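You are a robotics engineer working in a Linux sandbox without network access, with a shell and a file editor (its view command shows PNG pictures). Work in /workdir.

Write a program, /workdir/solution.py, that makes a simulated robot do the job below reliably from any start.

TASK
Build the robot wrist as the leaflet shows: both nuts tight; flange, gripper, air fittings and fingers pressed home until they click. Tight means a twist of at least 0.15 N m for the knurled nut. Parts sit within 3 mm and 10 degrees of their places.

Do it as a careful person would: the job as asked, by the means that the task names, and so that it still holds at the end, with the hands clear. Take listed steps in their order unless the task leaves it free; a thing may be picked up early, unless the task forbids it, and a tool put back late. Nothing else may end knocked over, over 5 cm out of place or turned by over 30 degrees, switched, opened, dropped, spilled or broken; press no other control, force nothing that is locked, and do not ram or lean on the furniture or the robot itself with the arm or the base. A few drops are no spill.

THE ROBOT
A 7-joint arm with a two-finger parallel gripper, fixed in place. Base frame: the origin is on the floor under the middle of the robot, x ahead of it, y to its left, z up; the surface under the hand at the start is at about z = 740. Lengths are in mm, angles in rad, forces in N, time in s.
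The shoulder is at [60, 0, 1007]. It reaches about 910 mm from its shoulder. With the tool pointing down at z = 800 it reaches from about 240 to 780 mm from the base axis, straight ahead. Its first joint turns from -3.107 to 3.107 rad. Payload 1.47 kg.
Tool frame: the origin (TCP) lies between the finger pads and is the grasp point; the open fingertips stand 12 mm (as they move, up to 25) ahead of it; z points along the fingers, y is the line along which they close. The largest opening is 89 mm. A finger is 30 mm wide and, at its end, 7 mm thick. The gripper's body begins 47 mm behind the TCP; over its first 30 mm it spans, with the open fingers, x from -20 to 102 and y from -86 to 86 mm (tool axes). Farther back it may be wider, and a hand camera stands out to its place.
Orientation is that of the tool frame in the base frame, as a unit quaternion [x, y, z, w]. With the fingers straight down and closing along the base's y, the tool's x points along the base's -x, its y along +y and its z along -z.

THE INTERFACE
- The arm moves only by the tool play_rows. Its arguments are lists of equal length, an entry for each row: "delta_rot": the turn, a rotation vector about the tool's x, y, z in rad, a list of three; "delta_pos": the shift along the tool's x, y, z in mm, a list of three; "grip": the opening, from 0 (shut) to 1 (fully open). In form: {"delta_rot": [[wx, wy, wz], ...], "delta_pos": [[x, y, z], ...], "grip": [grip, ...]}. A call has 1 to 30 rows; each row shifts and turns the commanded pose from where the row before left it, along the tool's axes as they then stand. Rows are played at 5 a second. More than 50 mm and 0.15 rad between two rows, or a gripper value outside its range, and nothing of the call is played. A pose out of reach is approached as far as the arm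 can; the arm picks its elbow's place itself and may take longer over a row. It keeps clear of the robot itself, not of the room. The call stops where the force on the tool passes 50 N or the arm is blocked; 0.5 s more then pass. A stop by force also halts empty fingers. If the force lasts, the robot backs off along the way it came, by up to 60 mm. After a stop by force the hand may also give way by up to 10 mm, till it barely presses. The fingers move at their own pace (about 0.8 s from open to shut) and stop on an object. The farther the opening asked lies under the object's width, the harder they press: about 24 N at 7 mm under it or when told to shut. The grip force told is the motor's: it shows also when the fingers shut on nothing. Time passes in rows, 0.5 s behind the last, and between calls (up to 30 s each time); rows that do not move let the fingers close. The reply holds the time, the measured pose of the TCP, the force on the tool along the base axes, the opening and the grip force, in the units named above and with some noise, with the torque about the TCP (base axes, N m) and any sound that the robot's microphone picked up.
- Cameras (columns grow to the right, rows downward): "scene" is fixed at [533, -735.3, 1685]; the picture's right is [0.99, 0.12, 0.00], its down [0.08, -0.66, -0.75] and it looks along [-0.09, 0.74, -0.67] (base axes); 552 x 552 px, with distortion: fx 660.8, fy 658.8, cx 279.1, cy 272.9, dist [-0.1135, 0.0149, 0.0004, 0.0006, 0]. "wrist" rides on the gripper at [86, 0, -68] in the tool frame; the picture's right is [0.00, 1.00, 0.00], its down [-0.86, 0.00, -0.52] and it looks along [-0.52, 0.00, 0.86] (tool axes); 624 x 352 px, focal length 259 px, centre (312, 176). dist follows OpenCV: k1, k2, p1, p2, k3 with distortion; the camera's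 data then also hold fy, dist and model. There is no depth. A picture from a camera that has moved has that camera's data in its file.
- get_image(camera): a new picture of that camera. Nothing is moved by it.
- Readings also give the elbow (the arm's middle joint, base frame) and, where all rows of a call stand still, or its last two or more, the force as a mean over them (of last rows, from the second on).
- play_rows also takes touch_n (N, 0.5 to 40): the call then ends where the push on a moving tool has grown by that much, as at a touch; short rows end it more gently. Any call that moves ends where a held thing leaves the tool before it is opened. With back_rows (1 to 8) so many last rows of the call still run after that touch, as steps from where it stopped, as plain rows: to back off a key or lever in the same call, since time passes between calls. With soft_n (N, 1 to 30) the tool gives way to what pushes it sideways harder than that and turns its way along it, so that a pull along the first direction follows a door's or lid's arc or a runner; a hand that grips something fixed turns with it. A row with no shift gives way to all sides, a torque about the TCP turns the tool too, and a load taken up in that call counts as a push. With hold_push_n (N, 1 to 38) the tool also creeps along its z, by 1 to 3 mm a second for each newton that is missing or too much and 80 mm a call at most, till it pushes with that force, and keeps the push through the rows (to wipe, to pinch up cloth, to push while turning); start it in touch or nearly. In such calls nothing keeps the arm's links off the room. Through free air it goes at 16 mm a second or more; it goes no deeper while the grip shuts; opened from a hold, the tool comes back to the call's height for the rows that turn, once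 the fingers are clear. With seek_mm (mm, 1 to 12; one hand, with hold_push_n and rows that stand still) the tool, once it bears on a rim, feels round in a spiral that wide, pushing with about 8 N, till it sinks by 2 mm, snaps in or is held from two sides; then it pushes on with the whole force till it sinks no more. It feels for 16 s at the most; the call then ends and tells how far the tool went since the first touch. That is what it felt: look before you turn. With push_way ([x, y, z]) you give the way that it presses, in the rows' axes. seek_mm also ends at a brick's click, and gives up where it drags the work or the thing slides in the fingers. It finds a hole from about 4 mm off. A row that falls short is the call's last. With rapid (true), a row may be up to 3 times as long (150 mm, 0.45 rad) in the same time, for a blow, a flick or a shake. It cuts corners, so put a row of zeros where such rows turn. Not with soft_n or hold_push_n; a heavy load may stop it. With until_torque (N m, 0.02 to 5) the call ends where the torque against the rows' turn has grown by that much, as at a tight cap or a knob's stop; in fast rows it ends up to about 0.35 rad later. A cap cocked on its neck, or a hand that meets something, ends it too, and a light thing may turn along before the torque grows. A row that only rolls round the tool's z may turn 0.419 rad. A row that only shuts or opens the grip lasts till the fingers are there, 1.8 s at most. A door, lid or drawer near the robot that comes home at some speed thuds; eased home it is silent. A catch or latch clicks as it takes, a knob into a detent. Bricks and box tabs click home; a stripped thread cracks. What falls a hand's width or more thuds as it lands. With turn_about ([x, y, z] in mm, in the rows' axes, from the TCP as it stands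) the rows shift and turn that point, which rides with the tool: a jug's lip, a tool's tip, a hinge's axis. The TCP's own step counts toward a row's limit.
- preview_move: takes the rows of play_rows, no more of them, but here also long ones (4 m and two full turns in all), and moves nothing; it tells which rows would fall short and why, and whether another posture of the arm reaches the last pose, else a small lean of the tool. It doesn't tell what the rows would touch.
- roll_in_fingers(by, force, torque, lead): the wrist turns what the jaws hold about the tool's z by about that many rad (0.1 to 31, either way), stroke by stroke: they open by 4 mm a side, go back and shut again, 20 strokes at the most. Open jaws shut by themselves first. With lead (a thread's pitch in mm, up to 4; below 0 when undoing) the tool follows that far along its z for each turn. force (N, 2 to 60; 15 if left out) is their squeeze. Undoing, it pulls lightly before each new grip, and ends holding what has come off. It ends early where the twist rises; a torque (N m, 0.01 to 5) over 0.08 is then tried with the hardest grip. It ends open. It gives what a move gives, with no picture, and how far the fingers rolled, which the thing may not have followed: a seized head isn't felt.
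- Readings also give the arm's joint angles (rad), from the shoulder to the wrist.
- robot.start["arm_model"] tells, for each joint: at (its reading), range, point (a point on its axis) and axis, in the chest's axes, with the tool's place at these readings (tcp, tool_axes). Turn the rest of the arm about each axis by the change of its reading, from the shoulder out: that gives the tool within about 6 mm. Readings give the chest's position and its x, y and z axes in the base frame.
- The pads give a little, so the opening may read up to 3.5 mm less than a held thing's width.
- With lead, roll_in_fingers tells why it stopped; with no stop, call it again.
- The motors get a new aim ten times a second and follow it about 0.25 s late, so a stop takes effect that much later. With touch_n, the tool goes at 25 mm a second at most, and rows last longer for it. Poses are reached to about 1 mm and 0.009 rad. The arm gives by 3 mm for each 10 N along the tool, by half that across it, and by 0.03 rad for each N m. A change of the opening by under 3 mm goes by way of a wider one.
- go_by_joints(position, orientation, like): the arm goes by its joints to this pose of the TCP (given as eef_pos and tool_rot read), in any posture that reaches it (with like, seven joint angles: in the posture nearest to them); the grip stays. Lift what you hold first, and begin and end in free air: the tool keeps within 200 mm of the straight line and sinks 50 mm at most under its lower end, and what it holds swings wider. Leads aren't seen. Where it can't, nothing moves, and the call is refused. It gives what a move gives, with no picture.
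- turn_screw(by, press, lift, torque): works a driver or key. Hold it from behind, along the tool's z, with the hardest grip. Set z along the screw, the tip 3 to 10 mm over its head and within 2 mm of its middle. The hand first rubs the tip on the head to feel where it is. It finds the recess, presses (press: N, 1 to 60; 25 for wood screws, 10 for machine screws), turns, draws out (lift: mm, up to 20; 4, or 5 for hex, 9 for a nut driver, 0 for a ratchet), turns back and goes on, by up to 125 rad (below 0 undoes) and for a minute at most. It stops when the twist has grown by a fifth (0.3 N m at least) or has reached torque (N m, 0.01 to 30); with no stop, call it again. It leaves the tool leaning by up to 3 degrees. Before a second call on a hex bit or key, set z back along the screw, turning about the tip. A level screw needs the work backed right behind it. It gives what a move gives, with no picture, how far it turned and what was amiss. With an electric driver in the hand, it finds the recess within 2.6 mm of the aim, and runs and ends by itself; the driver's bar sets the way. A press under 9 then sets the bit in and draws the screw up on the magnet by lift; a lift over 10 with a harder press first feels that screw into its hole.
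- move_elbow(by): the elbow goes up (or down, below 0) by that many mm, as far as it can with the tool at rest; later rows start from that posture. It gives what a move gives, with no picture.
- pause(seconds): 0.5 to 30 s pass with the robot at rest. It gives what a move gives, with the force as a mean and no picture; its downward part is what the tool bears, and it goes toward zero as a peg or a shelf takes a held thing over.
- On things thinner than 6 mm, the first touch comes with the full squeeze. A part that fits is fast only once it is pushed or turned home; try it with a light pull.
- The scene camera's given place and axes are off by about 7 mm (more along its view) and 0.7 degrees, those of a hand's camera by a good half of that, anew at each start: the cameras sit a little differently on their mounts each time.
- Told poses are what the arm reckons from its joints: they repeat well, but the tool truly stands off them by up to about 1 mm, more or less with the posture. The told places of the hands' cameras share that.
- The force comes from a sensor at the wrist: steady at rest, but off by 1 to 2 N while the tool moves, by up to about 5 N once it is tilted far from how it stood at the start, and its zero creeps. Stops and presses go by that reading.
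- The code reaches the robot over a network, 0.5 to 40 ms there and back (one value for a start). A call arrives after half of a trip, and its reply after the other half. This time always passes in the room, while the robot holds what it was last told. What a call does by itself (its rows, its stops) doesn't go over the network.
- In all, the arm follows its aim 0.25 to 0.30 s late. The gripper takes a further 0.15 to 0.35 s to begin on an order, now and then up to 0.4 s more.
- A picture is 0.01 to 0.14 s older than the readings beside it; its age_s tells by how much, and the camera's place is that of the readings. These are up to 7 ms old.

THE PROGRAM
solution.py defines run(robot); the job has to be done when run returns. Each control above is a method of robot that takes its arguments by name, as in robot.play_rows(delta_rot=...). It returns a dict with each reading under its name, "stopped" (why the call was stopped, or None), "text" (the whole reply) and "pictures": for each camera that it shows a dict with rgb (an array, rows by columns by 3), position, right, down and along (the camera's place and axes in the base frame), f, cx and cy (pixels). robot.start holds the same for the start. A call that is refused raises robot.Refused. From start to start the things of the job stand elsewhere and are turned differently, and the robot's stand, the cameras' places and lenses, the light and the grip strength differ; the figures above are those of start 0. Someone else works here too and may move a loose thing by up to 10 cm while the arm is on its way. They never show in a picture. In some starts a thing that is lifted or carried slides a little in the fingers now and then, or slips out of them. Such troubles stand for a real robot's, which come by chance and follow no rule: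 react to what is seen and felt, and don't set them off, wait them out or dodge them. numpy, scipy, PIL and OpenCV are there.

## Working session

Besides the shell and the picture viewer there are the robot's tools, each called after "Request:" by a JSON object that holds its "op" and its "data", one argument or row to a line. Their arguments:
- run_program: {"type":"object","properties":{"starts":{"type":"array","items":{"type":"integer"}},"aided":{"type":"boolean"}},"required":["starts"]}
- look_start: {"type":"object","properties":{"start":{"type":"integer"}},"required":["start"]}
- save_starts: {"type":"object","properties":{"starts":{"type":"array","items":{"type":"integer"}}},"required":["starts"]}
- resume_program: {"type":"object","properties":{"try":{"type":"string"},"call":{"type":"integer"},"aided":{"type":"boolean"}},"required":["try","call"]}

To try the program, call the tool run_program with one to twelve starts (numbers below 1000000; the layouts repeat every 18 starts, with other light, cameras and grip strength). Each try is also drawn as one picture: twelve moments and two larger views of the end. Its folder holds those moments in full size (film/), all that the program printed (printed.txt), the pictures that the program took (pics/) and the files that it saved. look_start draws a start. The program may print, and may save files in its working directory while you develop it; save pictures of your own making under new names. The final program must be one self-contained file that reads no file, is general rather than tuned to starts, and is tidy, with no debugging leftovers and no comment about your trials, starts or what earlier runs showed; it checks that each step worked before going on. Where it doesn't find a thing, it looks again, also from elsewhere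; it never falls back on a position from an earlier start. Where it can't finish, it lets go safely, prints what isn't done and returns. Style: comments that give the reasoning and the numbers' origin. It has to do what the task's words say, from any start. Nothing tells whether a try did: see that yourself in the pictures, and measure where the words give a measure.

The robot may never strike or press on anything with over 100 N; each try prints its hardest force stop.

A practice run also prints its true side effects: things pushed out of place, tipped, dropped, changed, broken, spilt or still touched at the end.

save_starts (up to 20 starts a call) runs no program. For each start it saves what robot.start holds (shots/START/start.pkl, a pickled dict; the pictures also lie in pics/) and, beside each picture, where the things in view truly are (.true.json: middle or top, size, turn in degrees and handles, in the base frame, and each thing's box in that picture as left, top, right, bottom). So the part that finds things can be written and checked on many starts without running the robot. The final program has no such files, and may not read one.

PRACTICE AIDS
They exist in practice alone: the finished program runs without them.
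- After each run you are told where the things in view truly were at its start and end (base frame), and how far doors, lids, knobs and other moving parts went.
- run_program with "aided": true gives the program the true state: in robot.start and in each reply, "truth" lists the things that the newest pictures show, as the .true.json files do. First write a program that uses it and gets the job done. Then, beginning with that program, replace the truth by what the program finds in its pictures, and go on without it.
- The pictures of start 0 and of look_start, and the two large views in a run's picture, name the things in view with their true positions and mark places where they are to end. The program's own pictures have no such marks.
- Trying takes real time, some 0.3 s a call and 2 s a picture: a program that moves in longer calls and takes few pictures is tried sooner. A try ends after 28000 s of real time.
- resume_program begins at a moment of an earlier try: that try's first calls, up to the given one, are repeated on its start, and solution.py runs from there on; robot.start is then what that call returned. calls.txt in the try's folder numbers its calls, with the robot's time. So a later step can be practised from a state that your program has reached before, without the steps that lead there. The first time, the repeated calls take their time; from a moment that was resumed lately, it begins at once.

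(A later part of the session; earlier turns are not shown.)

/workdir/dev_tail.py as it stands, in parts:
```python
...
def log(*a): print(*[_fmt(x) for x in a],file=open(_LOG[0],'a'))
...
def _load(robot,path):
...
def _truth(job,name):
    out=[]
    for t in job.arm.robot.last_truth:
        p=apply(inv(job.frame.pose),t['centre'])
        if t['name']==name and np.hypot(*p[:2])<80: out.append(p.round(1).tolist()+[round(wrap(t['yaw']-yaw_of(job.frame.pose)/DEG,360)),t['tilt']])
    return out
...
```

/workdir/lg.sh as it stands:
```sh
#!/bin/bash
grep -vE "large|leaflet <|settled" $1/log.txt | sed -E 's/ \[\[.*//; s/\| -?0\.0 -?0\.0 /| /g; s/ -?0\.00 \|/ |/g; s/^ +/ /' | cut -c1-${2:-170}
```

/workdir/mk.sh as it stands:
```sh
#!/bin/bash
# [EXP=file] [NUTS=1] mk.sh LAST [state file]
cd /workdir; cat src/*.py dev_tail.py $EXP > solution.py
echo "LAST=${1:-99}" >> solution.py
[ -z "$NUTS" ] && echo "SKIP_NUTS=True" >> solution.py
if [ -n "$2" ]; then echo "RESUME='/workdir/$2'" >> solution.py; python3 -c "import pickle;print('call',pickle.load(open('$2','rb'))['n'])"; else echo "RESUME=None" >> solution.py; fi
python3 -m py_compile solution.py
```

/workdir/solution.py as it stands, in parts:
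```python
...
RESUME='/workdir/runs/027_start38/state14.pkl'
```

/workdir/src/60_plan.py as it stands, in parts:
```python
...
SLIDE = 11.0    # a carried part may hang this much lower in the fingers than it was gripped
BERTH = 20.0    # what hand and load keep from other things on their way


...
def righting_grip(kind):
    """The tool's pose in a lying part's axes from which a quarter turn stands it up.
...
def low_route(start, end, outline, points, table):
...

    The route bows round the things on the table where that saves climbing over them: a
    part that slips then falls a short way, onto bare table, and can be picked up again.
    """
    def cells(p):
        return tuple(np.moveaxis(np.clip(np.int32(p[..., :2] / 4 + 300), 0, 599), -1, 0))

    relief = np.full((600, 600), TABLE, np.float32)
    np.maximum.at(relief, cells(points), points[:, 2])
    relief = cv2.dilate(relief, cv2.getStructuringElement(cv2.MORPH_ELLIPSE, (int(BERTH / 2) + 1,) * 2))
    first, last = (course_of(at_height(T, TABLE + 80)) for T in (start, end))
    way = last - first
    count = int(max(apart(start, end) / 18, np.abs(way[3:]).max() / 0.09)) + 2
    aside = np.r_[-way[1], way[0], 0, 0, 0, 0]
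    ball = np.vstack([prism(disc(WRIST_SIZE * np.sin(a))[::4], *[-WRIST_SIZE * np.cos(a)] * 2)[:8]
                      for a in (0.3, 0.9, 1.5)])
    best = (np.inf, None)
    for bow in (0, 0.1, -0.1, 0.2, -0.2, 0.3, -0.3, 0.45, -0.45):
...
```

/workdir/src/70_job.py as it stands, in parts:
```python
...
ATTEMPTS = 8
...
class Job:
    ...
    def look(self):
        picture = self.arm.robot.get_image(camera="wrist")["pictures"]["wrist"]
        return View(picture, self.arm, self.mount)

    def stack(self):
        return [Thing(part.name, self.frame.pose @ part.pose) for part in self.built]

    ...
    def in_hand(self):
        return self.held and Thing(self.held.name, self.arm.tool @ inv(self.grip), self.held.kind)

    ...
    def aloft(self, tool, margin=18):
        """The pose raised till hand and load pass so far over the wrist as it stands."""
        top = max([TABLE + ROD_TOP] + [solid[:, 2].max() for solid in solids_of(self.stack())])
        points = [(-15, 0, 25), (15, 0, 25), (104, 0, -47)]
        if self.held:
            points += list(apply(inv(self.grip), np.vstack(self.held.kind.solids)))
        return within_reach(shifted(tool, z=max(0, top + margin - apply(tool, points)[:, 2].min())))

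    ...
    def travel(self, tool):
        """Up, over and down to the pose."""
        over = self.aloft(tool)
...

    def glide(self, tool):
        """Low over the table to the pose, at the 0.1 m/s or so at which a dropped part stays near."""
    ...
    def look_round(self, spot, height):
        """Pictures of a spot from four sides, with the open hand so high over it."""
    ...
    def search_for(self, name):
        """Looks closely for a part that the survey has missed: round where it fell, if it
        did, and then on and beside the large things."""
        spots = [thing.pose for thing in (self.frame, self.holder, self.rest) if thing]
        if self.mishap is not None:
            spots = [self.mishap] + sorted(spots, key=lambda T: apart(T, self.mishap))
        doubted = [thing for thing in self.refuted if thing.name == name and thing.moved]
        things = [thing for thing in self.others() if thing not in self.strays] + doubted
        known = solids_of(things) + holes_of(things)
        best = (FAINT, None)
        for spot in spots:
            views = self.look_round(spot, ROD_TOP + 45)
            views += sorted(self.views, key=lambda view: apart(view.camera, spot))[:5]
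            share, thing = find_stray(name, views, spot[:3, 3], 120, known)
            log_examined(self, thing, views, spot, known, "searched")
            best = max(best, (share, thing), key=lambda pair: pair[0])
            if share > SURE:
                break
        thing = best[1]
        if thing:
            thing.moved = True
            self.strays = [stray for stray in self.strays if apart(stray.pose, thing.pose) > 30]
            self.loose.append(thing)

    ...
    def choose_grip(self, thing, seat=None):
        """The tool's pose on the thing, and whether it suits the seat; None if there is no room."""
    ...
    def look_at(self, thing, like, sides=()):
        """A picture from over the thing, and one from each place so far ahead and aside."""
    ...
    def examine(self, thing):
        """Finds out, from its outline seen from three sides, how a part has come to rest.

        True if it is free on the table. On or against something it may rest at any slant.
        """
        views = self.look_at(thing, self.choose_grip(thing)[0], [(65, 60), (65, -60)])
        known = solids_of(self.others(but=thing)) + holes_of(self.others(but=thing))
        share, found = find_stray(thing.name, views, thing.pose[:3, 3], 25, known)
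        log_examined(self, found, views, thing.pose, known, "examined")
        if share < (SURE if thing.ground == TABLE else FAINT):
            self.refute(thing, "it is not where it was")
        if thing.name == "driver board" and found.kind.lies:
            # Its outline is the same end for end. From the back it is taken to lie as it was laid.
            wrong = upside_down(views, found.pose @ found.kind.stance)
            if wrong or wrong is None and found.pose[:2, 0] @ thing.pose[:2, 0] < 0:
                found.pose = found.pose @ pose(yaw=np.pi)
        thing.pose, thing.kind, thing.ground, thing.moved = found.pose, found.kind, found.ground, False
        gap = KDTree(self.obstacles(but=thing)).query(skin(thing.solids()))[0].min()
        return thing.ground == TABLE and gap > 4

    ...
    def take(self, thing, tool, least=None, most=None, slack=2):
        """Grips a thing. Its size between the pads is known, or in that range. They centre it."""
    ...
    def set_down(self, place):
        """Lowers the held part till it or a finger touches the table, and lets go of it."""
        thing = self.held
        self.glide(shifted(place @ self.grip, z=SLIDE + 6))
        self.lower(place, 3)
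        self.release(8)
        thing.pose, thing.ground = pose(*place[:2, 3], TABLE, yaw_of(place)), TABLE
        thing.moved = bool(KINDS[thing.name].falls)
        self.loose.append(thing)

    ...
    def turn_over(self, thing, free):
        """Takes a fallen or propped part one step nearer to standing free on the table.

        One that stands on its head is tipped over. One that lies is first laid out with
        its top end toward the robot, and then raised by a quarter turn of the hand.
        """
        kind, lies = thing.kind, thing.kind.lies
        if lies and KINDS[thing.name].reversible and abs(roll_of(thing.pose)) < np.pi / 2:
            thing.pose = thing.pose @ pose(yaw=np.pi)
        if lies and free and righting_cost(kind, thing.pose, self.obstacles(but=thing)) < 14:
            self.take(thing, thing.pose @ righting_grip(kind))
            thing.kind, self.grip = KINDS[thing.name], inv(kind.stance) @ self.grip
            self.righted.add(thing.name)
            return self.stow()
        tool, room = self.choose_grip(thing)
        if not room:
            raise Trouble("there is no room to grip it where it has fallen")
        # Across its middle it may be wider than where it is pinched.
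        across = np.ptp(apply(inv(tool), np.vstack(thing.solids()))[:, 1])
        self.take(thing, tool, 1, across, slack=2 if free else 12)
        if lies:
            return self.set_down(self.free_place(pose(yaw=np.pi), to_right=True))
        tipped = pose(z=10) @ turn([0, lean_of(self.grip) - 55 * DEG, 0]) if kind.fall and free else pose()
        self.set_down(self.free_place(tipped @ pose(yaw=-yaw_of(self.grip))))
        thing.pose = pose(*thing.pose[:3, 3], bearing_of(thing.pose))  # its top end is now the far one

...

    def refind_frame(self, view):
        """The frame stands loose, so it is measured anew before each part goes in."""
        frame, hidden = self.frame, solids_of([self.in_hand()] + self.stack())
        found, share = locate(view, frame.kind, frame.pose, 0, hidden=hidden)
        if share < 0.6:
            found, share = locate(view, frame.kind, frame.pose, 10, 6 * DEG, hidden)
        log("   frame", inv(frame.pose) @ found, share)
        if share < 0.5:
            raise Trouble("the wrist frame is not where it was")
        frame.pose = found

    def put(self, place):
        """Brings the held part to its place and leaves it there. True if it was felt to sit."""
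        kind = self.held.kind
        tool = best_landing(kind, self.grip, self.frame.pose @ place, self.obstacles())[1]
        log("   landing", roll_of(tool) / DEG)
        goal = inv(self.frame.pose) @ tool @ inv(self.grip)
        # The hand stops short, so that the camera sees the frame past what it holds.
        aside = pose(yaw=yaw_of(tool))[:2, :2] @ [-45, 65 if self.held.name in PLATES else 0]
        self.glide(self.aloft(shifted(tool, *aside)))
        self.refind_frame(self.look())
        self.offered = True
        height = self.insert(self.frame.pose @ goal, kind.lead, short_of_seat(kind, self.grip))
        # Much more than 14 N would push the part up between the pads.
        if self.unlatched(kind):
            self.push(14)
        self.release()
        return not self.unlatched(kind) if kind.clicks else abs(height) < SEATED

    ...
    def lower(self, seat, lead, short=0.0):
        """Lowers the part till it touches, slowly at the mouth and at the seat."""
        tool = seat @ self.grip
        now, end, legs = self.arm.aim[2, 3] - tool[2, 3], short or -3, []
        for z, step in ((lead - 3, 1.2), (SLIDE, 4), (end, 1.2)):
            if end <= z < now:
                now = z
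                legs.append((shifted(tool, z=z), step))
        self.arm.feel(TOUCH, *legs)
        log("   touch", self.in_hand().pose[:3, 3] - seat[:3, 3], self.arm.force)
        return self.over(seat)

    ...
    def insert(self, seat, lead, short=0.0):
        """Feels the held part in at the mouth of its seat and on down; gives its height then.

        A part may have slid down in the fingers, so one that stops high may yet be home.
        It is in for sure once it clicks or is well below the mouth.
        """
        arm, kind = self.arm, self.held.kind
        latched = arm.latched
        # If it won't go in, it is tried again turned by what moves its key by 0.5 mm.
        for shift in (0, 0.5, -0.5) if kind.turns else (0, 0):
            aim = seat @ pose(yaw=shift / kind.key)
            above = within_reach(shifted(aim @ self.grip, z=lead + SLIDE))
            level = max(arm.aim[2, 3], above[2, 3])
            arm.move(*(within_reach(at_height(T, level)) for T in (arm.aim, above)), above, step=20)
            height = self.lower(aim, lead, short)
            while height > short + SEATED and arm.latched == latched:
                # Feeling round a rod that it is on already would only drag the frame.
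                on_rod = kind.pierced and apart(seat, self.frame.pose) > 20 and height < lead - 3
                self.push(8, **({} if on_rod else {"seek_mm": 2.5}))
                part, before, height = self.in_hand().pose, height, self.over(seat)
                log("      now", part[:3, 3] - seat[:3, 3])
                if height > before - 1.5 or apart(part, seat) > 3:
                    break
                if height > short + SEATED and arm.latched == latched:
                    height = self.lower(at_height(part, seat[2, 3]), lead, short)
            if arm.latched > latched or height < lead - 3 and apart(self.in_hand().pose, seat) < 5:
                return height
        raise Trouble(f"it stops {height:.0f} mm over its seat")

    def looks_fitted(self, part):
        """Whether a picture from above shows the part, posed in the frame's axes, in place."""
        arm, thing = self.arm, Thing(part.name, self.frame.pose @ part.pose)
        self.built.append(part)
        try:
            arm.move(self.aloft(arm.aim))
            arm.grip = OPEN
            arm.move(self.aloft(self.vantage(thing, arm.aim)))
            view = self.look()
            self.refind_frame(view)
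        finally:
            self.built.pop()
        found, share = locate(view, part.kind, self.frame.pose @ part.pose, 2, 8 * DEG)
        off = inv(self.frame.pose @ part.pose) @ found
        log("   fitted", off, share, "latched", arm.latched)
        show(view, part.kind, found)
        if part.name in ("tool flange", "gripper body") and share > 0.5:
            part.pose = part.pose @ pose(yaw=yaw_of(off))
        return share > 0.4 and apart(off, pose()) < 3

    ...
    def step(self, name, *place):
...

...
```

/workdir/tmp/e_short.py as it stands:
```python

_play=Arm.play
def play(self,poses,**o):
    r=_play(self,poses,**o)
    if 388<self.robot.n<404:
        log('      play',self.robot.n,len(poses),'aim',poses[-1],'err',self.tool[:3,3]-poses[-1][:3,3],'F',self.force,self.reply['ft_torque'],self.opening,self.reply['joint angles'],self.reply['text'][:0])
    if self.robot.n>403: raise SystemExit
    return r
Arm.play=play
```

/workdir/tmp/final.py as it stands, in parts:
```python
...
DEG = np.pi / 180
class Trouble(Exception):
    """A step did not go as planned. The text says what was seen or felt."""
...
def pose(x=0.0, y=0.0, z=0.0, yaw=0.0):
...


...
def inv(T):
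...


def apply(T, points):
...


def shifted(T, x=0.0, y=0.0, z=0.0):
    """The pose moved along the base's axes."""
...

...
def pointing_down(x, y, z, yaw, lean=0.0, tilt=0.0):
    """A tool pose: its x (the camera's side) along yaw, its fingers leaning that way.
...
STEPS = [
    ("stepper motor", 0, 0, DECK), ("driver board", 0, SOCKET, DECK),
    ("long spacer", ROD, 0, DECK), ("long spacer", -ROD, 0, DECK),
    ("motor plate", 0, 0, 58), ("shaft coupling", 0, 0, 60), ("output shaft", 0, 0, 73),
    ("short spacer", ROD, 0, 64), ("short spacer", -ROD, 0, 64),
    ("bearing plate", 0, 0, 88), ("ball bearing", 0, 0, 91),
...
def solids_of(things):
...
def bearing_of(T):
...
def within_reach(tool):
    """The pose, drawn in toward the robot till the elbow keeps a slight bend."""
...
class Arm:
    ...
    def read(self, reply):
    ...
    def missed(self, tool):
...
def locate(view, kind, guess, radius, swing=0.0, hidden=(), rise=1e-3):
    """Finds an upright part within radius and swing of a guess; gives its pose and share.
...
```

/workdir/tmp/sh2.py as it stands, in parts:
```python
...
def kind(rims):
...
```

View /workdir/tmp/a.png

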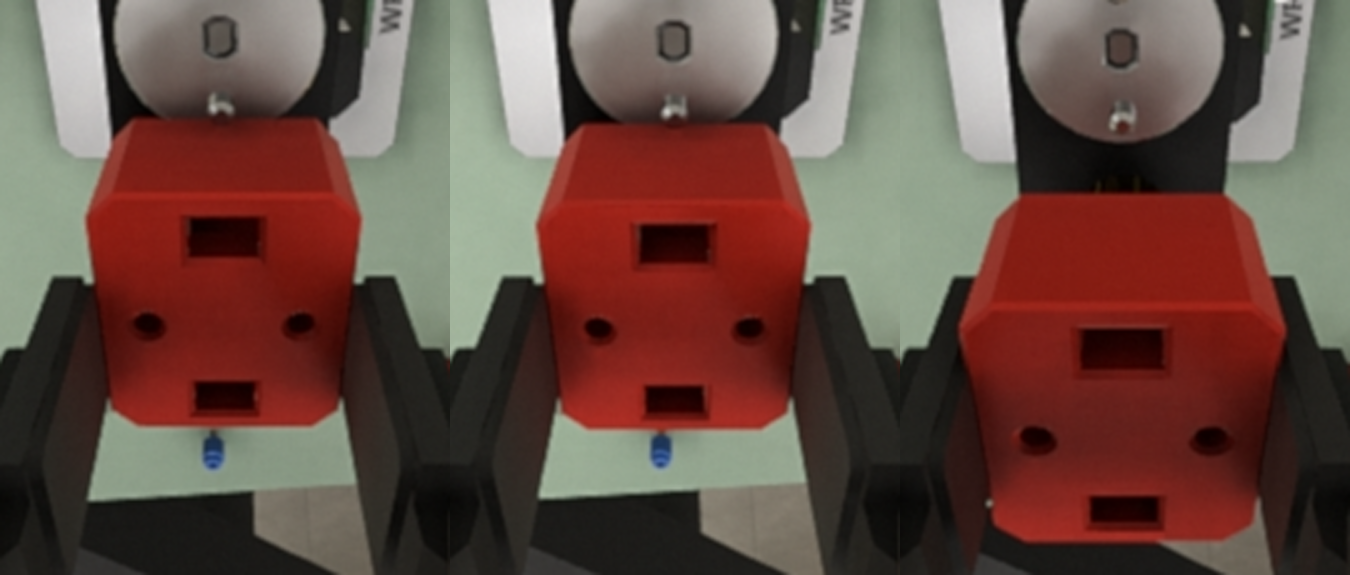

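```bash
cd /workdir && sed -n '/STEP 1 /,/STEP 2 /p' runs/027_start32/log.txt | grep -vE "large (frame|motor|bearing)|leaflet <|route" | sed -E 's/ \[\[.*//; s/\| -?0\.0 -?0\.0 /| /g; s/ -?0\.00 \|/ |/g; s/^ +/ /' | cut -c1-130 | awk '/touch/{n++; if(n%4!=1) next} {print}' | head -120
```

```text
STEP 1 driver board call 73 t 140.10
 seen <0.45 0.24 | -3.8> 0.75
 grip: lean 0.00 -0.00 roll -58.64 gape 16.00 room 24.30
 gripped 1.50 24.30 [ 0.21 -0.02  1.64] <0.39 0.03 -0.95 | -0.1>
 landing -105.87
 [stopped 81] stopped in row 21: the held thing left the tool; the commanded pose is now the measured one
TROUBLE driver board the arm stopped on its way: stopped in row 21: the held thing left the tool; the commanded pose is now the me
 settled <456.20 -141.06 740.00 | -95.0> 0.96
 large holder <490.07 195.70 740.00 | 81.3> 0.97
 settled <490.19 194.71 740.00 | -98.5> 0.88
STOCK missing [] strays [] moved [('driver board', 2, array([289.,  49.]))] least 0.81 cpu 52
 examined driver board <288.24 47.45 740.00 | 6.3> off 1.34 ['s2 z0 14035/0.68', 's1 z0 12451/0.50', 's0 z0 6821/0.36'] cpu 56
 true driver board [ 0.71 -0.53  4.  ] z 4.00 yaw -83.00 tilt 90
 contacts []
 grip: lean 0.00 -0.00 roll 5.48 gape 16.00 room 6.32
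 ground [ 0.06  0.25 -3.38] [-0.7 -0.3  2.5]
 gripped 35.90 28.10 [-0.34 -0.15  2.55] <0.40 -0.31 1.38 | -0.0>
 touch [-0.55  0.02  0.2 ] [ 0.3 -0.1  0.6]
 examined driver board <293.42 372.23 740.00 | -140.9> off 1.20 ['s2 z0 14531/0.68', 's1 z0 13188/0.56', 's0 z0 6987/0.36'] cpu 59
 true driver board [1.1  0.69 4.  ] z 4.00 yaw 130.00 tilt 90
 contacts []
 grip: lean 60.00 -0.00 roll 19.60 gape 16.00 room 32.47
 ground [-0.34  0.73 -1.88] [1.4 0.2 0.2]
 gripped 35.90 28.20 [ 1.13 -0.03 -0.86] <-0.49 -0.64 0.52 | -0.1 -0.1 -0.2>
 contacts
 grip: lean 0.00 -0.00 roll -59.15 gape 16.00 room 24.35
 gripped 1.50 23.70 [0.36 0.08 0.56] <0.05 0.07 -0.05 | 0.2 -0.1 0.0>
 [stopped 162] stopped in row 8: the held thing left the tool; the commanded pose is now the measured one
TROUBLE driver board the arm stopped on its way: stopped in row 8: the held thing left the tool; the commanded pose is now the mea
 settled <456.26 -140.95 740.00 | -95.0> 0.96
 large holder <490.08 193.70 740.00 | 81.3> 0.88
 settled <490.14 194.75 740.00 | -98.4> 0.89
STOCK missing ['driver board'] strays [] moved [] least 0.94 cpu 76
 searched driver board <492.00 206.05 750.00 | 155.5> off 47.13 ['s2 z10 5826/0.81', 's1 z10 5280/0.76', 's0 z10 2359/0.53'] cpu 8
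 true driver board [-0.85  1.86  5.  ] z 15.00 yaw 65.00 tilt 90
 examined driver board <492.60 205.45 750.00 | -25.0> off 0.85 ['s2 z10 14592/0.75', 's1 z10 12823/0.58', 's0 z10 7503/0.43'] cpu 
 true driver board [ 0.07 -1.57  5.  ] z 15.00 yaw 65.00 tilt 90
 contacts []
 grip: lean 0.00 -0.00 roll 50.45 gape 16.00 room 25.40
 ground [ 0.5   0.45 -2.48] [-0.1  0.   3. ]
 gripped 35.50 27.40 [0.58 0.36 1.84] <0.66 -0.25 0.48 | 0.1 -0.0 0.1>
 examined driver board <449.41 444.37 740.00 | -131.5> off 0.85 ['s2 z0 14537/0.69', 's1 z0 13080/0.56', 's0 z0 7090/0.39'] cpu 91
 true driver board [0.63 1.35 4.  ] z 4.00 yaw 138.00 tilt 90
 contacts []
 grip: lean 60.00 -0.00 roll 0.26 gape 16.00 room 17.23
 ground [-0.06  0.21 -1.98] [ 1.2 -0.5  0.5]
 gripped 35.90 27.80 [ 1.45 -0.28 -0.09] <-0.42 0.03 0.44 | 0.2 -0.1 -0.1>
 touch [-0.34  0.63  6.85] [ 2.2 -0.7  0.7]
 contacts
 grip: lean 0.00 -0.00 roll -54.45 gape 16.00 room 24.35
 gripped 1.50 24.10 [ 0.5  -0.04  0.21] <-0.28 0.20 0.15 | -0.2 0.0 -0.0>
 examined driver board <610.19 155.68 740.00 | 6.3> off 35.64 ['s2 z0 11464/0.52', 's1 z0 9813/0.55', 's0 z0 6478/0.31'] cpu 95
 true driver board [-6.34 -0.99  4.  ] z 4.00 yaw 100.00 tilt 90
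 contacts []
 grip: lean 0.00 -0.00 roll -80.46 gape 16.00 room 10.18
 ground [ 0.11  0.62 -3.82] [0.  0.1 1.3]
 gripped 41.40 28.10 [ 0.09 -0.09  2.69] <0.77 0.50 1.32 | -0.1 0.1 0.2>
 examined driver board <675.41 212.22 740.00 | 0.0> off 3.00 ['s2 z0 14698/0.63', 's1 z0 13119/0.47', 's0 z0 7329/0.38'] cpu 99
 true driver board [ 0.59 -1.22  4.  ] z 4.00 yaw -89.00 tilt 90
 contacts []
 grip: lean 60.00 -0.00 roll 19.58 gape 16.00 room 4.31
 ground [-0.32  0.78 -2.08] [-1.2  0.   2.8]
 gripped 35.90 28.40 [ 0.27 -0.46  0.07] <-0.95 -0.88 0.52 | 0.0>
 touch [0.07 0.51 7.19] [ 0.6 -0.1  1.4]
 touch [0.81 0.62 7.52] [ 1.2 -0.4  1.5]
 touch [1.8  0.81 7.69] [ 0.9 -0.5  1.3]
 examined driver board <588.73 119.04 740.00 | -165.9> off 18.05 ['s2 z0 14733/0.69', 's1 z0 13196/0.51', 's0 z0 7900/0.40'] cpu 1
 true driver board [-0.    1.08  4.  ] z 4.00 yaw -77.00 tilt 90
 contacts []
 grip: lean 0.00 -0.00 roll -1.40 gape 16.00 room 13.50
 ground [ 0.67  0.16 -3.48] [ 0.2 -0.4  1.6]
 gripped 35.90 27.90 [-0.29  0.57  1.86] <0.61 -0.11 1.48 | 0.1 0.1 -0.2>
 touch [0.76 0.04 0.2 ] [0.6 0.1 1.1]
 examined driver board <586.90 63.14 740.00 | -156.5> off 0.85 ['s2 z0 14668/0.68', 's1 z0 13131/0.54', 's0 z0 7136/0.41'] cpu 107
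 true driver board [0.36 1.09 4.  ] z 4.00 yaw -66.00 tilt 90
 contacts []
 grip: lean 60.00 -0.00 roll -17.25 gape 11.00 room 4.77
 ground [-0.37 -0.05 -1.58] [ 1.2 -0.4  0. ]
 gripped 35.90 28.10 [ 0.83 -0.35 -0.73] <-0.81 -0.14 -0.05 | 0.0>
 touch [0.79 0.08 6.96] [ 1.  -0.5  1.3]
 touch [1.27 0.47 7.06] [ 0.9 -0.5  1.2]
 touch [ 0.39 -0.63  0.03] [ 1.2 -0.3  1.5]
 examined driver board <586.93 119.64 740.00 | 12.5> off 19.65 ['s2 z0 14703/0.69', 's1 z0 13279/0.53', 's0 z0 7900/0.41'] cpu 110
 true driver board [ 0.68 -1.84  4.  ] z 4.00 yaw -78.00 tilt 90
 contacts []
 grip: lean 0.00 -0.00 roll 0.27 gape 16.00 room 13.50
 ground [ 0.37 -0.34 -3.28] [ 0.1 -0.2  1.4]
 gripped 35.90 27.30 [-0.25  0.46  2.1 ] <0.38 0.44 1.18 | 0.1 0.0 0.0>
TROUBLE driver board it has slipped out of the fingers <586.30 61.50 780.70 | 38.6 -175.6 -0.0> 787.80
 settled <456.29 -141.13 740.00 | -95.0> 0.96
 large holder <490.07 195.70 740.00 | 78.3> 0.97
 settled <489.76 196.52 740.00 | -102.3> 0.86
STOCK missing [] strays [] moved [('driver board', 2, array([583.,  70.]))] least 0.80 cpu 129
 examined driver board <583.33 70.18 740.00 | 25.0> off 0.60 ['s2 z0 14597/0.67', 's1 z0 13153/0.54', 's0 z0 7150/0.39'] cpu 133
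 true driver board [-0.8  -0.93  4.  ] z 4.00 yaw 115.00 tilt 90
 contacts []
 grip: lean 0.00 -0.00 roll -17.41 gape 16.00 room 29.69
 ground [-0.53  1.02 -3.38] [0.5 0.2 1.4]
 gripped 35.90 28.00 [ 0.14 -0.37  1.26] <0.11 -0.30 1.28 | 0.2>
 examined driver board <586.30 63.74 740.00 | -156.5> off 1.20 ['s2 z0 14597/0.68', 's1 z0 13215/0.54', 's0 z0 7091/0.41'] cpu 136
 true driver board [0.57 0.56 4.  ] z 4.00 yaw -66.00 tilt 90
 contacts []
 grip: lean 60.00 -0.00 roll -17.17 gape 16.00 room 4.15
 ground [ 0.13  0.65 -2.18] [0.7 0.6 2.8]
 gripped 35.90 28.30 [ 0.36  0.11 -0.62] <-1.30 -0.48 -0.10 | 0.0 0.1 0.0>
 contacts
 seen <-3.88 0.60 | -2.2> 0.74
 grip: lean 0.00 -0.00 roll -53.76 gape 16.00 room 24.30
 gripped 1.50 23.90 [-0.07  0.    1.6 ] <0.43 0.13 -1.15 | 0.0 0.2 -0.2>
 landing -105.89
 frame <-0.38 -0.24 | -0.2> 0.99
 touch [0.15 0.33 0.4 ] [ 0.2 -0.3  0.5]
 frame <0.17 -0.16 | 0.1> 0.99
 fitted <-4.06 -3.03 | 3.5> 0.72 latched 0
 pressed [ 0.55 -0.01 -0.01] 0
 truth
STEP 2 long spacer call 493 t 975.40
```

```bash
cd /workdir && sed -n '/STEP 10 /,/STEP 11 /p' runs/027_start33/log.txt | grep -vE "large (motor|bearing)|leaflet <" | sed -E 's/ \[\[.*//; s/\| -?0\.0 -?0\.0 /| /g; s/ -?0\.00 \|/ |/g; s/^ +/ /' | cut -c1-150 | head -40
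```

```text
STEP 10 ball bearing call 226 t 472.10
 seen <0.13 -0.00 | 0.0> 0.88
 grip: lean 0.00 -0.00 roll -15.00 gape 16.00 room 5.06
 route 5 [65 71]
 gripped 26.00 27.90 [ 0.48 -0.65 -0.36] <-0.29 -0.09 -0.26 | -0.1 -0.1 -0.2>
 landing 25.34
 route 13 [ 71  55  45  86 156]
 frame <0.00 -0.08 | 0.4> 1.00
 touch [-0.   -0.39  7.7 ] [ 0.6 -0.7 -0.6]
 frame <0.14 0.05 | -0.3> 0.00
TROUBLE ball bearing the wrist frame is not where it was <470.40 295.10 895.70 | 179.3 12.8 -0.4> 500.40
 large frame <528.98 302.87 740.00 | 102.3> 0.99
 settled <528.46 304.27 740.00 | 101.7> 0.86
 large holder <324.42 499.91 740.00 | 135.3> 0.98
 settled <324.99 501.23 740.00 | -43.5> 0.87
STOCK missing ['ball bearing'] strays [] moved [] least 1.00 cpu 50
 pressed [0.44 0.23 0.31] 0
 truth
STEP 11 knurled nut call 282 t 556.60
```

```bash
cd /workdir && rm -rf old/src6 && cp -r src old/src6 && python3 - <<'EOF'
import re
def sub(path, old, new, count=1):
    s=open(path).read()
    assert s.count(old)>=1, (path, old)
    if count==1: assert s.count(old)==1, (path, old, s.count(old))
    open(path,'w').write(s.replace(old,new))
P='src/60_plan.py'; J='src/70_job.py'
sub(P,'''BERTH = 20.0    # what hand and load keep from other things on their way
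''','''BERTH = 20.0    # what hand and load keep from the table and from other things on their way
HANG = 25.0     # a tall part that slips lands before it is out of the fingers, and then hangs lower still
''')
sub(P,'''    np.maximum.at(relief, cells(points), points[:, 2])
''','''    np.maximum.at(relief, cells(points), points[:, 2] + HANG - BERTH)
''')
sub(J,'''            points += list(apply(inv(self.grip), np.vstack(self.held.kind.solids)))
''','''            points += list(apply(inv(self.grip), np.vstack(self.held.kind.solids)) + [0, 0, HANG - 18])
''')
sub(J,'''self.glide(shifted(place @ self.grip, z=SLIDE + 6))''','''self.glide(shifted(place @ self.grip, z=HANG))''')
sub(J,'''        for z, step in ((lead - 3, 1.2), (SLIDE, 4), (end, 1.2)):''','''        for z, step in ((lead + SLIDE, 4), (lead - 3, 1.2), (SLIDE, 4), (end, 1.2)):''')
sub(J,'''above = within_reach(shifted(aim @ self.grip, z=lead + SLIDE))''','''above = within_reach(shifted(aim @ self.grip, z=lead + HANG))''')
# holder
sub(J,'''    def refind_frame(self, view):
        """The frame stands loose, so it is measured anew before each part goes in."""
        frame, hidden = self.frame, solids_of([self.in_hand()] + self.stack())
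        found, share = locate(view, frame.kind, frame.pose, 0, hidden=hidden)
        if share < 0.6:
            found, share = locate(view, frame.kind, frame.pose, 10, 6 * DEG, hidden)
        log("   frame", inv(frame.pose) @ found, share)
        if share < 0.5:
            raise Trouble("the wrist frame is not where it was")
        frame.pose = found
''','''    def refind(self, base, view):
        """The frame and the holder stand loose, so they are measured anew before a part goes in."""
        hidden = solids_of([self.in_hand()] + self.stack())
        found, share = locate(view, base.kind, base.pose, 0, hidden=hidden)
        if share < 0.6:
            found, share = locate(view, base.kind, base.pose, 10, 6 * DEG, hidden)
        log("  ", base.name, inv(base.pose) @ found, share)
        if share < 0.5:
            raise Trouble(f"the {base.name} is not where it was")
        base.pose = found
''')
sub(J,'self.refind_frame(self.look())','self.refind(self.frame, self.look())')
sub(J,'self.refind_frame(view)','self.refind(self.frame, view)')
sub(J,'''            self.take(thing, thing.pose @ righting_grip(kind))
''','''            if thing.name == "driver board":
                outward = pointing_down(0, 0, 0, bearing_of(self.holder.pose))
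                self.refind(self.holder, self.look_at(self.holder, outward)[0])
                self.travel(self.aloft(thing.pose @ righting_grip(kind)))
            self.take(thing, thing.pose @ righting_grip(kind))
''')
# the table's edge
sub(J,'''        """Looks closely for a part that the survey has missed: round where it fell, if it
        did, and then on and beside the large things."""
        spots = [thing.pose for thing in (self.frame, self.holder, self.rest) if thing]
''','''        """Looks closely for a part that the survey has missed.

        It is sought round where it fell, if it did, on and beside the large things, and
        along the table's front edge, where the survey sees it against the floor.
        """
        spots = [thing.pose for thing in (self.frame, self.holder, self.rest) if thing]
        spots += [self.table.front @ pose(40, y) for y in (-110, 110, -330, 330)]
''')
sub(J,'''        views = self.look_at(thing, self.choose_grip(thing)[0], [(65, 60), (65, -60)])
''','''        if apply(inv(self.table.front), thing.pose[:3, 3])[0] < 45:
            views = self.look_round(thing.pose, 90)  # only from outside is there table behind it
        else:
            views = self.look_at(thing, self.choose_grip(thing)[0], [(65, 60), (65, -60)])
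''')
EOF
grep -n "SLIDE\|HANG" src/*.py; ./mk.sh 8 runs/027_start41/state08.pkl
```

```text
src/60_plan.py:5:SLIDE = 11.0    # a carried part may hang this much lower in the fingers than it was gripped
src/60_plan.py:7:HANG = 25.0     # a tall part that slips lands before it is out of the fingers, and then hangs lower still
src/60_plan.py:103:    costs = [awkwardness(shifted(tool, z=short), kind.lead + SLIDE, (span, span + LET_GO), points)
src/60_plan.py:166:    np.maximum.at(relief, cells(points), points[:, 2] + HANG - BERTH)
src/70_job.py:57:            points += list(apply(inv(self.grip), np.vstack(self.held.kind.solids)) + [0, 0, HANG - 18])
src/70_job.py:412:        self.glide(shifted(place @ self.grip, z=HANG))
src/70_job.py:547:        for z, step in ((lead + SLIDE, 4), (lead - 3, 1.2), (SLIDE, 4), (end, 1.2)):
src/70_job.py:571:            above = within_reach(shifted(aim @ self.grip, z=lead + HANG))
call 250
```

```bash
cd /workdir && python3 - <<'EOF'
s=open('src/70_job.py').read()
s=s.replace('''                self.travel(self.aloft(thing.pose @ righting_grip(kind)))
''','')
open('src/70_job.py','w').write(s)
EOF
cat > tmp/e_after.py <<'EOF'

def run(robot):
    job,k=_load(robot,RESUME); job.arm.robot.n=CALL
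    job.arm.read(robot.start); job.arm.aim=job.arm.tool.copy(); job.mishap=job.arm.tool; job.charted=False; job.arm.grip=30
    try: job.step(*STEPS[k]); log('   truth',_truth(job,STEPS[k][0]))
    except Exception: log('FAILED',_tb.format_exc())
CALL=258; ATTEMPTS=2
EOF
EXP=tmp/e_after.py ./mk.sh 8 runs/027_start41/state08.pkl
```

```text
call 250
```

Request:
{"op": "resume_program", "data": {
  "try": "027_start41",
  "call": 258,
  "aided": true
}}

```text
start 41: the program ran to its end; ended at 1082 s after 323 calls; force stops 0; side effects: none; picture: runs/029_start41/film.png
truly, at the start (base frame, mm): wrist frame middle [360.0, 236.0, 796.0], turned 0.0 degrees; stepper motor middle [186.0, 302.0, 765.0], turned 149.0 degrees; driver board middle [315.0, 535.0, 765.0], turned -46.0 degrees; long spacer middle [194.0, 400.0, 759.0], turned 146.0 degrees; short spacer middle [220.0, 653.0, 752.0], turned 17.0 degrees; long spacer middle [175.0, 484.0, 759.0], turned 31.0 degrees; short spacer middle [270.0, 339.0, 752.0], turned -74.0 degrees; motor plate middle [657.0, 141.0, 755.0], turned -45.0 degrees; bearing plate middle [714.0, 197.0, 756.0], turned -45.0 degrees; shaft coupling middle [498.0, 412.0, 752.0], turned -142.0 degrees; output shaft middle [409.0, 612.0, 759.0], turned 120.0 degrees; ball bearing middle [361.0, 493.0, 763.0], turned -46.0 degrees; knurled nut middle [771.0, 75.0, 747.0], turned -125.0 degrees; knurled nut middle [510.0, 37.0, 747.0], turned 60.0 degrees; tool flange middle [439.0, 118.0, 749.0], turned -43.0 degrees; gripper body middle [88.0, 423.0, 755.0], turned 126.0 degrees
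truly, at the end (base frame, mm): wrist frame middle [360.0, 237.0, 796.0], turned 0.0 degrees; stepper motor middle [360.0, 240.0, 786.0], turned 0.0 degrees; driver board middle [360.0, 195.0, 781.0], turned 0.0 degrees; long spacer middle [314.0, 237.0, 779.0], turned 88.0 degrees; short spacer middle [405.0, 237.0, 816.0], turned -29.0 degrees; long spacer middle [406.0, 237.0, 779.0], turned -27.0 degrees; short spacer middle [314.0, 237.0, 816.0], turned -30.0 degrees; motor plate middle [360.0, 236.0, 801.0], turned 0.0 degrees; bearing plate middle [714.0, 197.0, 756.0], turned -45.0 degrees; shaft coupling middle [360.0, 237.0, 812.0], turned -177.0 degrees; output shaft middle [360.0, 237.0, 832.0], turned -173.0 degrees; ball bearing middle [360.0, 493.0, 763.0], turned -45.0 degrees; knurled nut middle [771.0, 75.0, 747.0], turned -125.0 degrees; knurled nut middle [510.0, 37.0, 747.0], turned 60.0 degrees; tool flange middle [439.0, 118.0, 749.0], turned -43.0 degrees; gripper body middle [88.0, 423.0, 755.0], turned 126.0 degrees
```

```bash
cd /workdir && ./lg.sh runs/029_start41 170 | grep -v route; EXP=tmp/e_short.py ./mk.sh 14 runs/027_start38/state14.pkl; sed -i 's/self.robot.n>403/self.robot.n>520/; s/388<self.robot.n<404/388<self.robot.n<398/' solution.py
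```

```text
STOCK missing ['short spacer'] strays [] moved [] least 1.00 cpu 11
 searched short spacer <102.05 303.40 740.00 | -60.0> off 132.79 ['s1 z0 15/0.01', 's0 z0 0/0.00'] cpu 15
 true short spacer [-6.51 -2.07  9.  ] z 9.00 yaw -18.00 tilt 91
 searched short spacer <102.57 304.36 740.00 | 105.0> off 144.61 ['s1 z0 20/0.01', 's0 z0 0/0.00'] cpu 20
 true short spacer [4.95 4.44 9.  ] z 9.00 yaw -18.00 tilt 91
 searched short spacer <237.81 129.50 740.00 | 120.0> off 162.19 ['s1 z0 0/0.00', 's0 z0 0/0.00'] cpu 25
 true short spacer [   9.51 -198.54   76.  ] z 76.00 yaw -29.00 tilt 0
 searched short spacer <94.41 309.73 740.00 | 0.0> off 76.34 ['s1 z0 189/0.16', 's0 z0 154/0.13'] cpu 26
 true short spacer [ 2.59 -1.73  9.  ] z 9.00 yaw -18.00 tilt 91
 searched short spacer <326.19 16.90 740.00 | -120.0> off 75.31 ['s1 z0 0/0.00', 's0 z0 0/0.00'] cpu 29
 true short spacer [-230.02  -41.79   76.  ] z 76.00 yaw -29.00 tilt 0
 searched short spacer <362.26 494.89 750.00 | -30.0> off 70.75 ['s1 z10 1/0.00', 's0 z10 -0/-0.00'] cpu 32
 searched short spacer <478.50 -138.82 740.00 | 30.0> off 77.53 ['s1 z0 0/0.00', 's0 z0 0/0.00'] cpu 33
 searched short spacer <687.78 139.65 740.00 | 105.0> off 43.63 ['s1 z0 62/0.03', 's0 z0 39/0.03'] cpu 35
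 examined short spacer <96.81 307.33 740.00 | 75.5> off 3.39 ['s1 z0 2821/0.34', 's0 z0 2128/0.27'] cpu 36
 true short spacer [ 0.7  -0.02  9.  ] z 9.00 yaw -18.00 tilt 91
 grip: lean 0.00 -0.00 roll 7.69 gape 16.00 room 44.25
 ground [-0.21  0.67 -2.35] [ 0.2  0.  -0.2]
 gripped 17.60 21.90 [ 0.29  0.   -0.13] <0.82 -0.33 1.45 | -0.2 0.1 -0.1>
 touch [0.16 1.13 0.1 ] [ 0.4 -0.2  0.3]
 examined short spacer <199.98 418.54 740.00 | -92.9> off 1.34 ['s1 z0 5002/0.63', 's0 z0 3706/0.37'] cpu 37
 true short spacer [-0.46  0.    9.  ] z 9.00 yaw -1.00 tilt 90
 grip: lean 0.00 -0.00 roll -15.59 gape 16.00 room 23.95
 ground [-0.38 -0.04 -2.55] [ 0.5 -0.3  0.1]
 gripped 17.60 22.00 [ 0.33 -0.34 -0.26] <0.13 -0.48 1.55 | 0.0 0.2 -0.1>
 touch [-0.24  0.49  0.  ] [ 0.4 -1.   0.5]
 examined short spacer <199.98 417.94 740.00 | -92.9> off 0.85 ['s1 z0 4999/0.63', 's0 z0 3708/0.37'] cpu 38
 true short spacer [-1.06 -0.03  9.  ] z 9.00 yaw -1.00 tilt 90
 grip: lean 0.00 -0.00 roll -15.61 gape 16.00 room 23.96
 ground [ 0.12  0.16 -2.65] [0.5 0.1 0.1]
 gripped 17.60 21.90 [ 0.23 -0.03 -0.44] <0.05 -0.08 1.75 | 0.2>
 touch [ 0.09 -0.13  0.2 ] [ 0.2 -0.2  0.2]
 examined short spacer <199.98 416.74 740.00 | -92.9> off 0.85 ['s1 z0 4982/0.63', 's0 z0 3725/0.37'] cpu 40
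 true short spacer [-1.26 -0.04  9.  ] z 9.00 yaw -1.00 tilt 90
 grip: lean 0.00 -0.00 roll -15.66 gape 16.00 room 23.98
 ground [ 0.12  0.06 -2.55] [ 0.6 -0.3  0.6]
 gripped 17.60 21.90 [ 0.56 -0.13 -0.02] <0.07 0.22 1.55 | -0.1 0.1 -0.1>
 touch [0.41 0.52 0.  ] [ 0.3 -0.6  0.4]
 examined short spacer <201.78 417.34 740.00 | 87.1> off 2.40 ['s1 z0 5018/0.64', 's0 z0 3711/0.37'] cpu 41
 true short spacer [ 0.67 -0.19  9.  ] z 9.00 yaw 0.00 tilt 90
 grip: lean 0.00 -0.00 roll -15.86 gape 16.00 room 24.64
 ground [-0.28  0.26 -2.45] [ 0.5 -0.3  0.3]
 gripped 17.90 21.40 [ 0.51 -0.02 -0.25] <0.46 0.00 1.65 | 0.1 0.1 -0.1>
 touch [-0.47  0.53  0.  ] [ 0.1 -0.5  0.7]
 examined short spacer <200.58 418.54 740.00 | -92.9> off 1.70 ['s1 z0 5048/0.63', 's0 z0 3783/0.38'] cpu 42
 true short spacer [-0.43 -0.6   9.  ] z 9.00 yaw -1.00 tilt 90
 grip: lean 0.00 -0.00 roll -15.66 gape 16.00 room 24.16
 ground [-0.38  0.46 -2.65] [-0.1 -0.2  0.3]
 gripped 17.90 21.50 [ 0.62 -0.18 -0.34] <0.43 -0.50 1.55 | 0.1>
 touch [-0.62  0.49 -0.2 ] [ 0.4 -0.1  0.2]
 examined short spacer <195.78 417.94 740.00 | -92.9> off 3.65 ['s1 z0 5035/0.64', 's0 z0 3742/0.39'] cpu 44
 true short spacer [-0.07  0.22  9.  ] z 9.00 yaw -1.00 tilt 90
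 grip: lean 0.00 -0.00 roll -15.09 gape 16.00 room 22.86
 ground [-0.08  0.16 -2.55] [ 0.4 -0.2  0.1]
 gripped 17.90 21.80 [ 0.31  0.16 -0.38] <0.27 0.21 1.55 | 0.1 0.1 0.0>
 touch [ 0.46  0.83 -0.  ] [ 0.3 -0.3  0.5]
 examined short spacer <202.38 417.34 740.00 | 92.9> off 3.00 ['s1 z0 4963/0.62', 's0 z0 3732/0.37'] cpu 45
 true short spacer [0.68 0.34 9.  ] z 9.00 yaw -1.00 tilt 90
 grip: lean 60.00 -0.00 roll -22.77 gape 16.00 room 28.50
 ground [-0.01 -0.15 -1.81] [-0.3  0.9  1.1]
 gripped 17.90 21.50 [-0.54  1.05 -0.13] <-0.77 -0.11 0.50 | 0.1 0.1 0.2>
 touch [-0.21  0.36  1.15] [ 0.4 -0.1  0.3]
 examined short spacer <198.78 416.14 740.00 | 0.0> off 1.34 ['s0 z0 4250/0.58', 's1 z0 3291/0.50'] cpu 46
 true short spacer [ 1.22  1.86 12.  ] z 12.00 yaw 1.00 tilt 0
 seen <0.44 0.23 | -0.0> 0.99
 grip: lean 0.00 -0.00 roll 0.00 gape 16.00 room 25.53
 gripped 17.90 21.90 [0.27 0.11 0.19] <0.47 -0.28 -0.05 | 0.1 -0.2 -0.2>
 landing 1.76
 frame <0.12 -0.38 | 0.0> 0.98
 touch [-0.47 -0.22 23.6 ] [ 0.  -0.3  0.8]
 push 8 {} [ 0.19 -0.42  0.26] {}
 now [-0.47 -0.42  9.6 ]
 touch [0.2 0.1 0.2] [ 0.5 -0.2  0.6]
 frame <-0.16 -0.13 | -0.0> 1.00
 fitted <-0.30 -0.32 | 0.0> 0.85 latched 0
 truth
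call 380
```

Request:
{"op": "resume_program", "data": {
  "try": "027_start38",
  "call": 380,
  "aided": true
}}

```text
start 38: the program ran to its end; ended at 1133 s after 17 calls; force stops 0; side effects: none; picture: runs/030_start38/film.png
truly, at the start (base frame, mm): wrist frame middle [506.0, 338.0, 796.0], turned 39.0 degrees; stepper motor middle [240.0, 227.0, 766.0], turned 163.0 degrees; driver board middle [407.0, 514.0, 765.0], turned -56.0 degrees; long spacer middle [156.0, 323.0, 759.0], turned -30.0 degrees; short spacer middle [292.0, 388.0, 752.0], turned -84.0 degrees; long spacer middle [189.0, 288.0, 759.0], turned -163.0 degrees; short spacer middle [244.0, 447.0, 752.0], turned 56.0 degrees; motor plate middle [637.0, 59.0, 755.0], turned -46.0 degrees; bearing plate middle [694.0, 115.0, 756.0], turned -46.0 degrees; shaft coupling middle [405.0, 265.0, 752.0], turned 156.0 degrees; output shaft middle [108.0, 424.0, 759.0], turned 151.0 degrees; ball bearing middle [445.0, 464.0, 763.0], turned -56.0 degrees; knurled nut middle [513.0, 168.0, 747.0], turned 18.0 degrees; knurled nut middle [828.0, 148.0, 747.0], turned -160.0 degrees; tool flange middle [402.0, 181.0, 749.0], turned -126.0 degrees; gripper body middle [161.0, 465.0, 755.0], turned 130.0 degrees
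truly, at the end (base frame, mm): wrist frame middle [504.0, 336.0, 796.0], turned 39.0 degrees; stepper motor middle [502.0, 339.0, 785.0], turned 39.0 degrees; driver board middle [530.0, 304.0, 781.0], turned 39.0 degrees; long spacer middle [468.0, 306.0, 779.0], turned 161.0 degrees; motor plate middle [504.0, 336.0, 801.0], turned 40.0 degrees; bearing plate middle [503.0, 336.0, 832.0], turned 39.0 degrees; knurled nut middle [539.0, 365.0, 842.0], turned 32.0 degrees; knurled nut middle [468.0, 306.0, 842.0], turned -157.0 degrees; gripper body middle [504.0, 336.0, 867.0], turned 39.0 degrees; gripper finger middle [271.0, 568.0, 761.0], turned 118.0 degrees; air fitting middle [301.0, 180.0, 750.0], turned -140.0 degrees; gripper finger middle [415.0, 121.0, 761.0], turned -83.0 degrees; air fitting middle [562.0, 100.0, 750.0], turned -99.0 degrees; wrist parts holder middle [384.0, 498.0, 752.0], turned -56.0 degrees; wrist leaflet middle [783.0, 395.0, 873.0], turned -46.0 degrees; plate rest middle [666.0, 87.0, 746.0], turned -46.0 degrees
```

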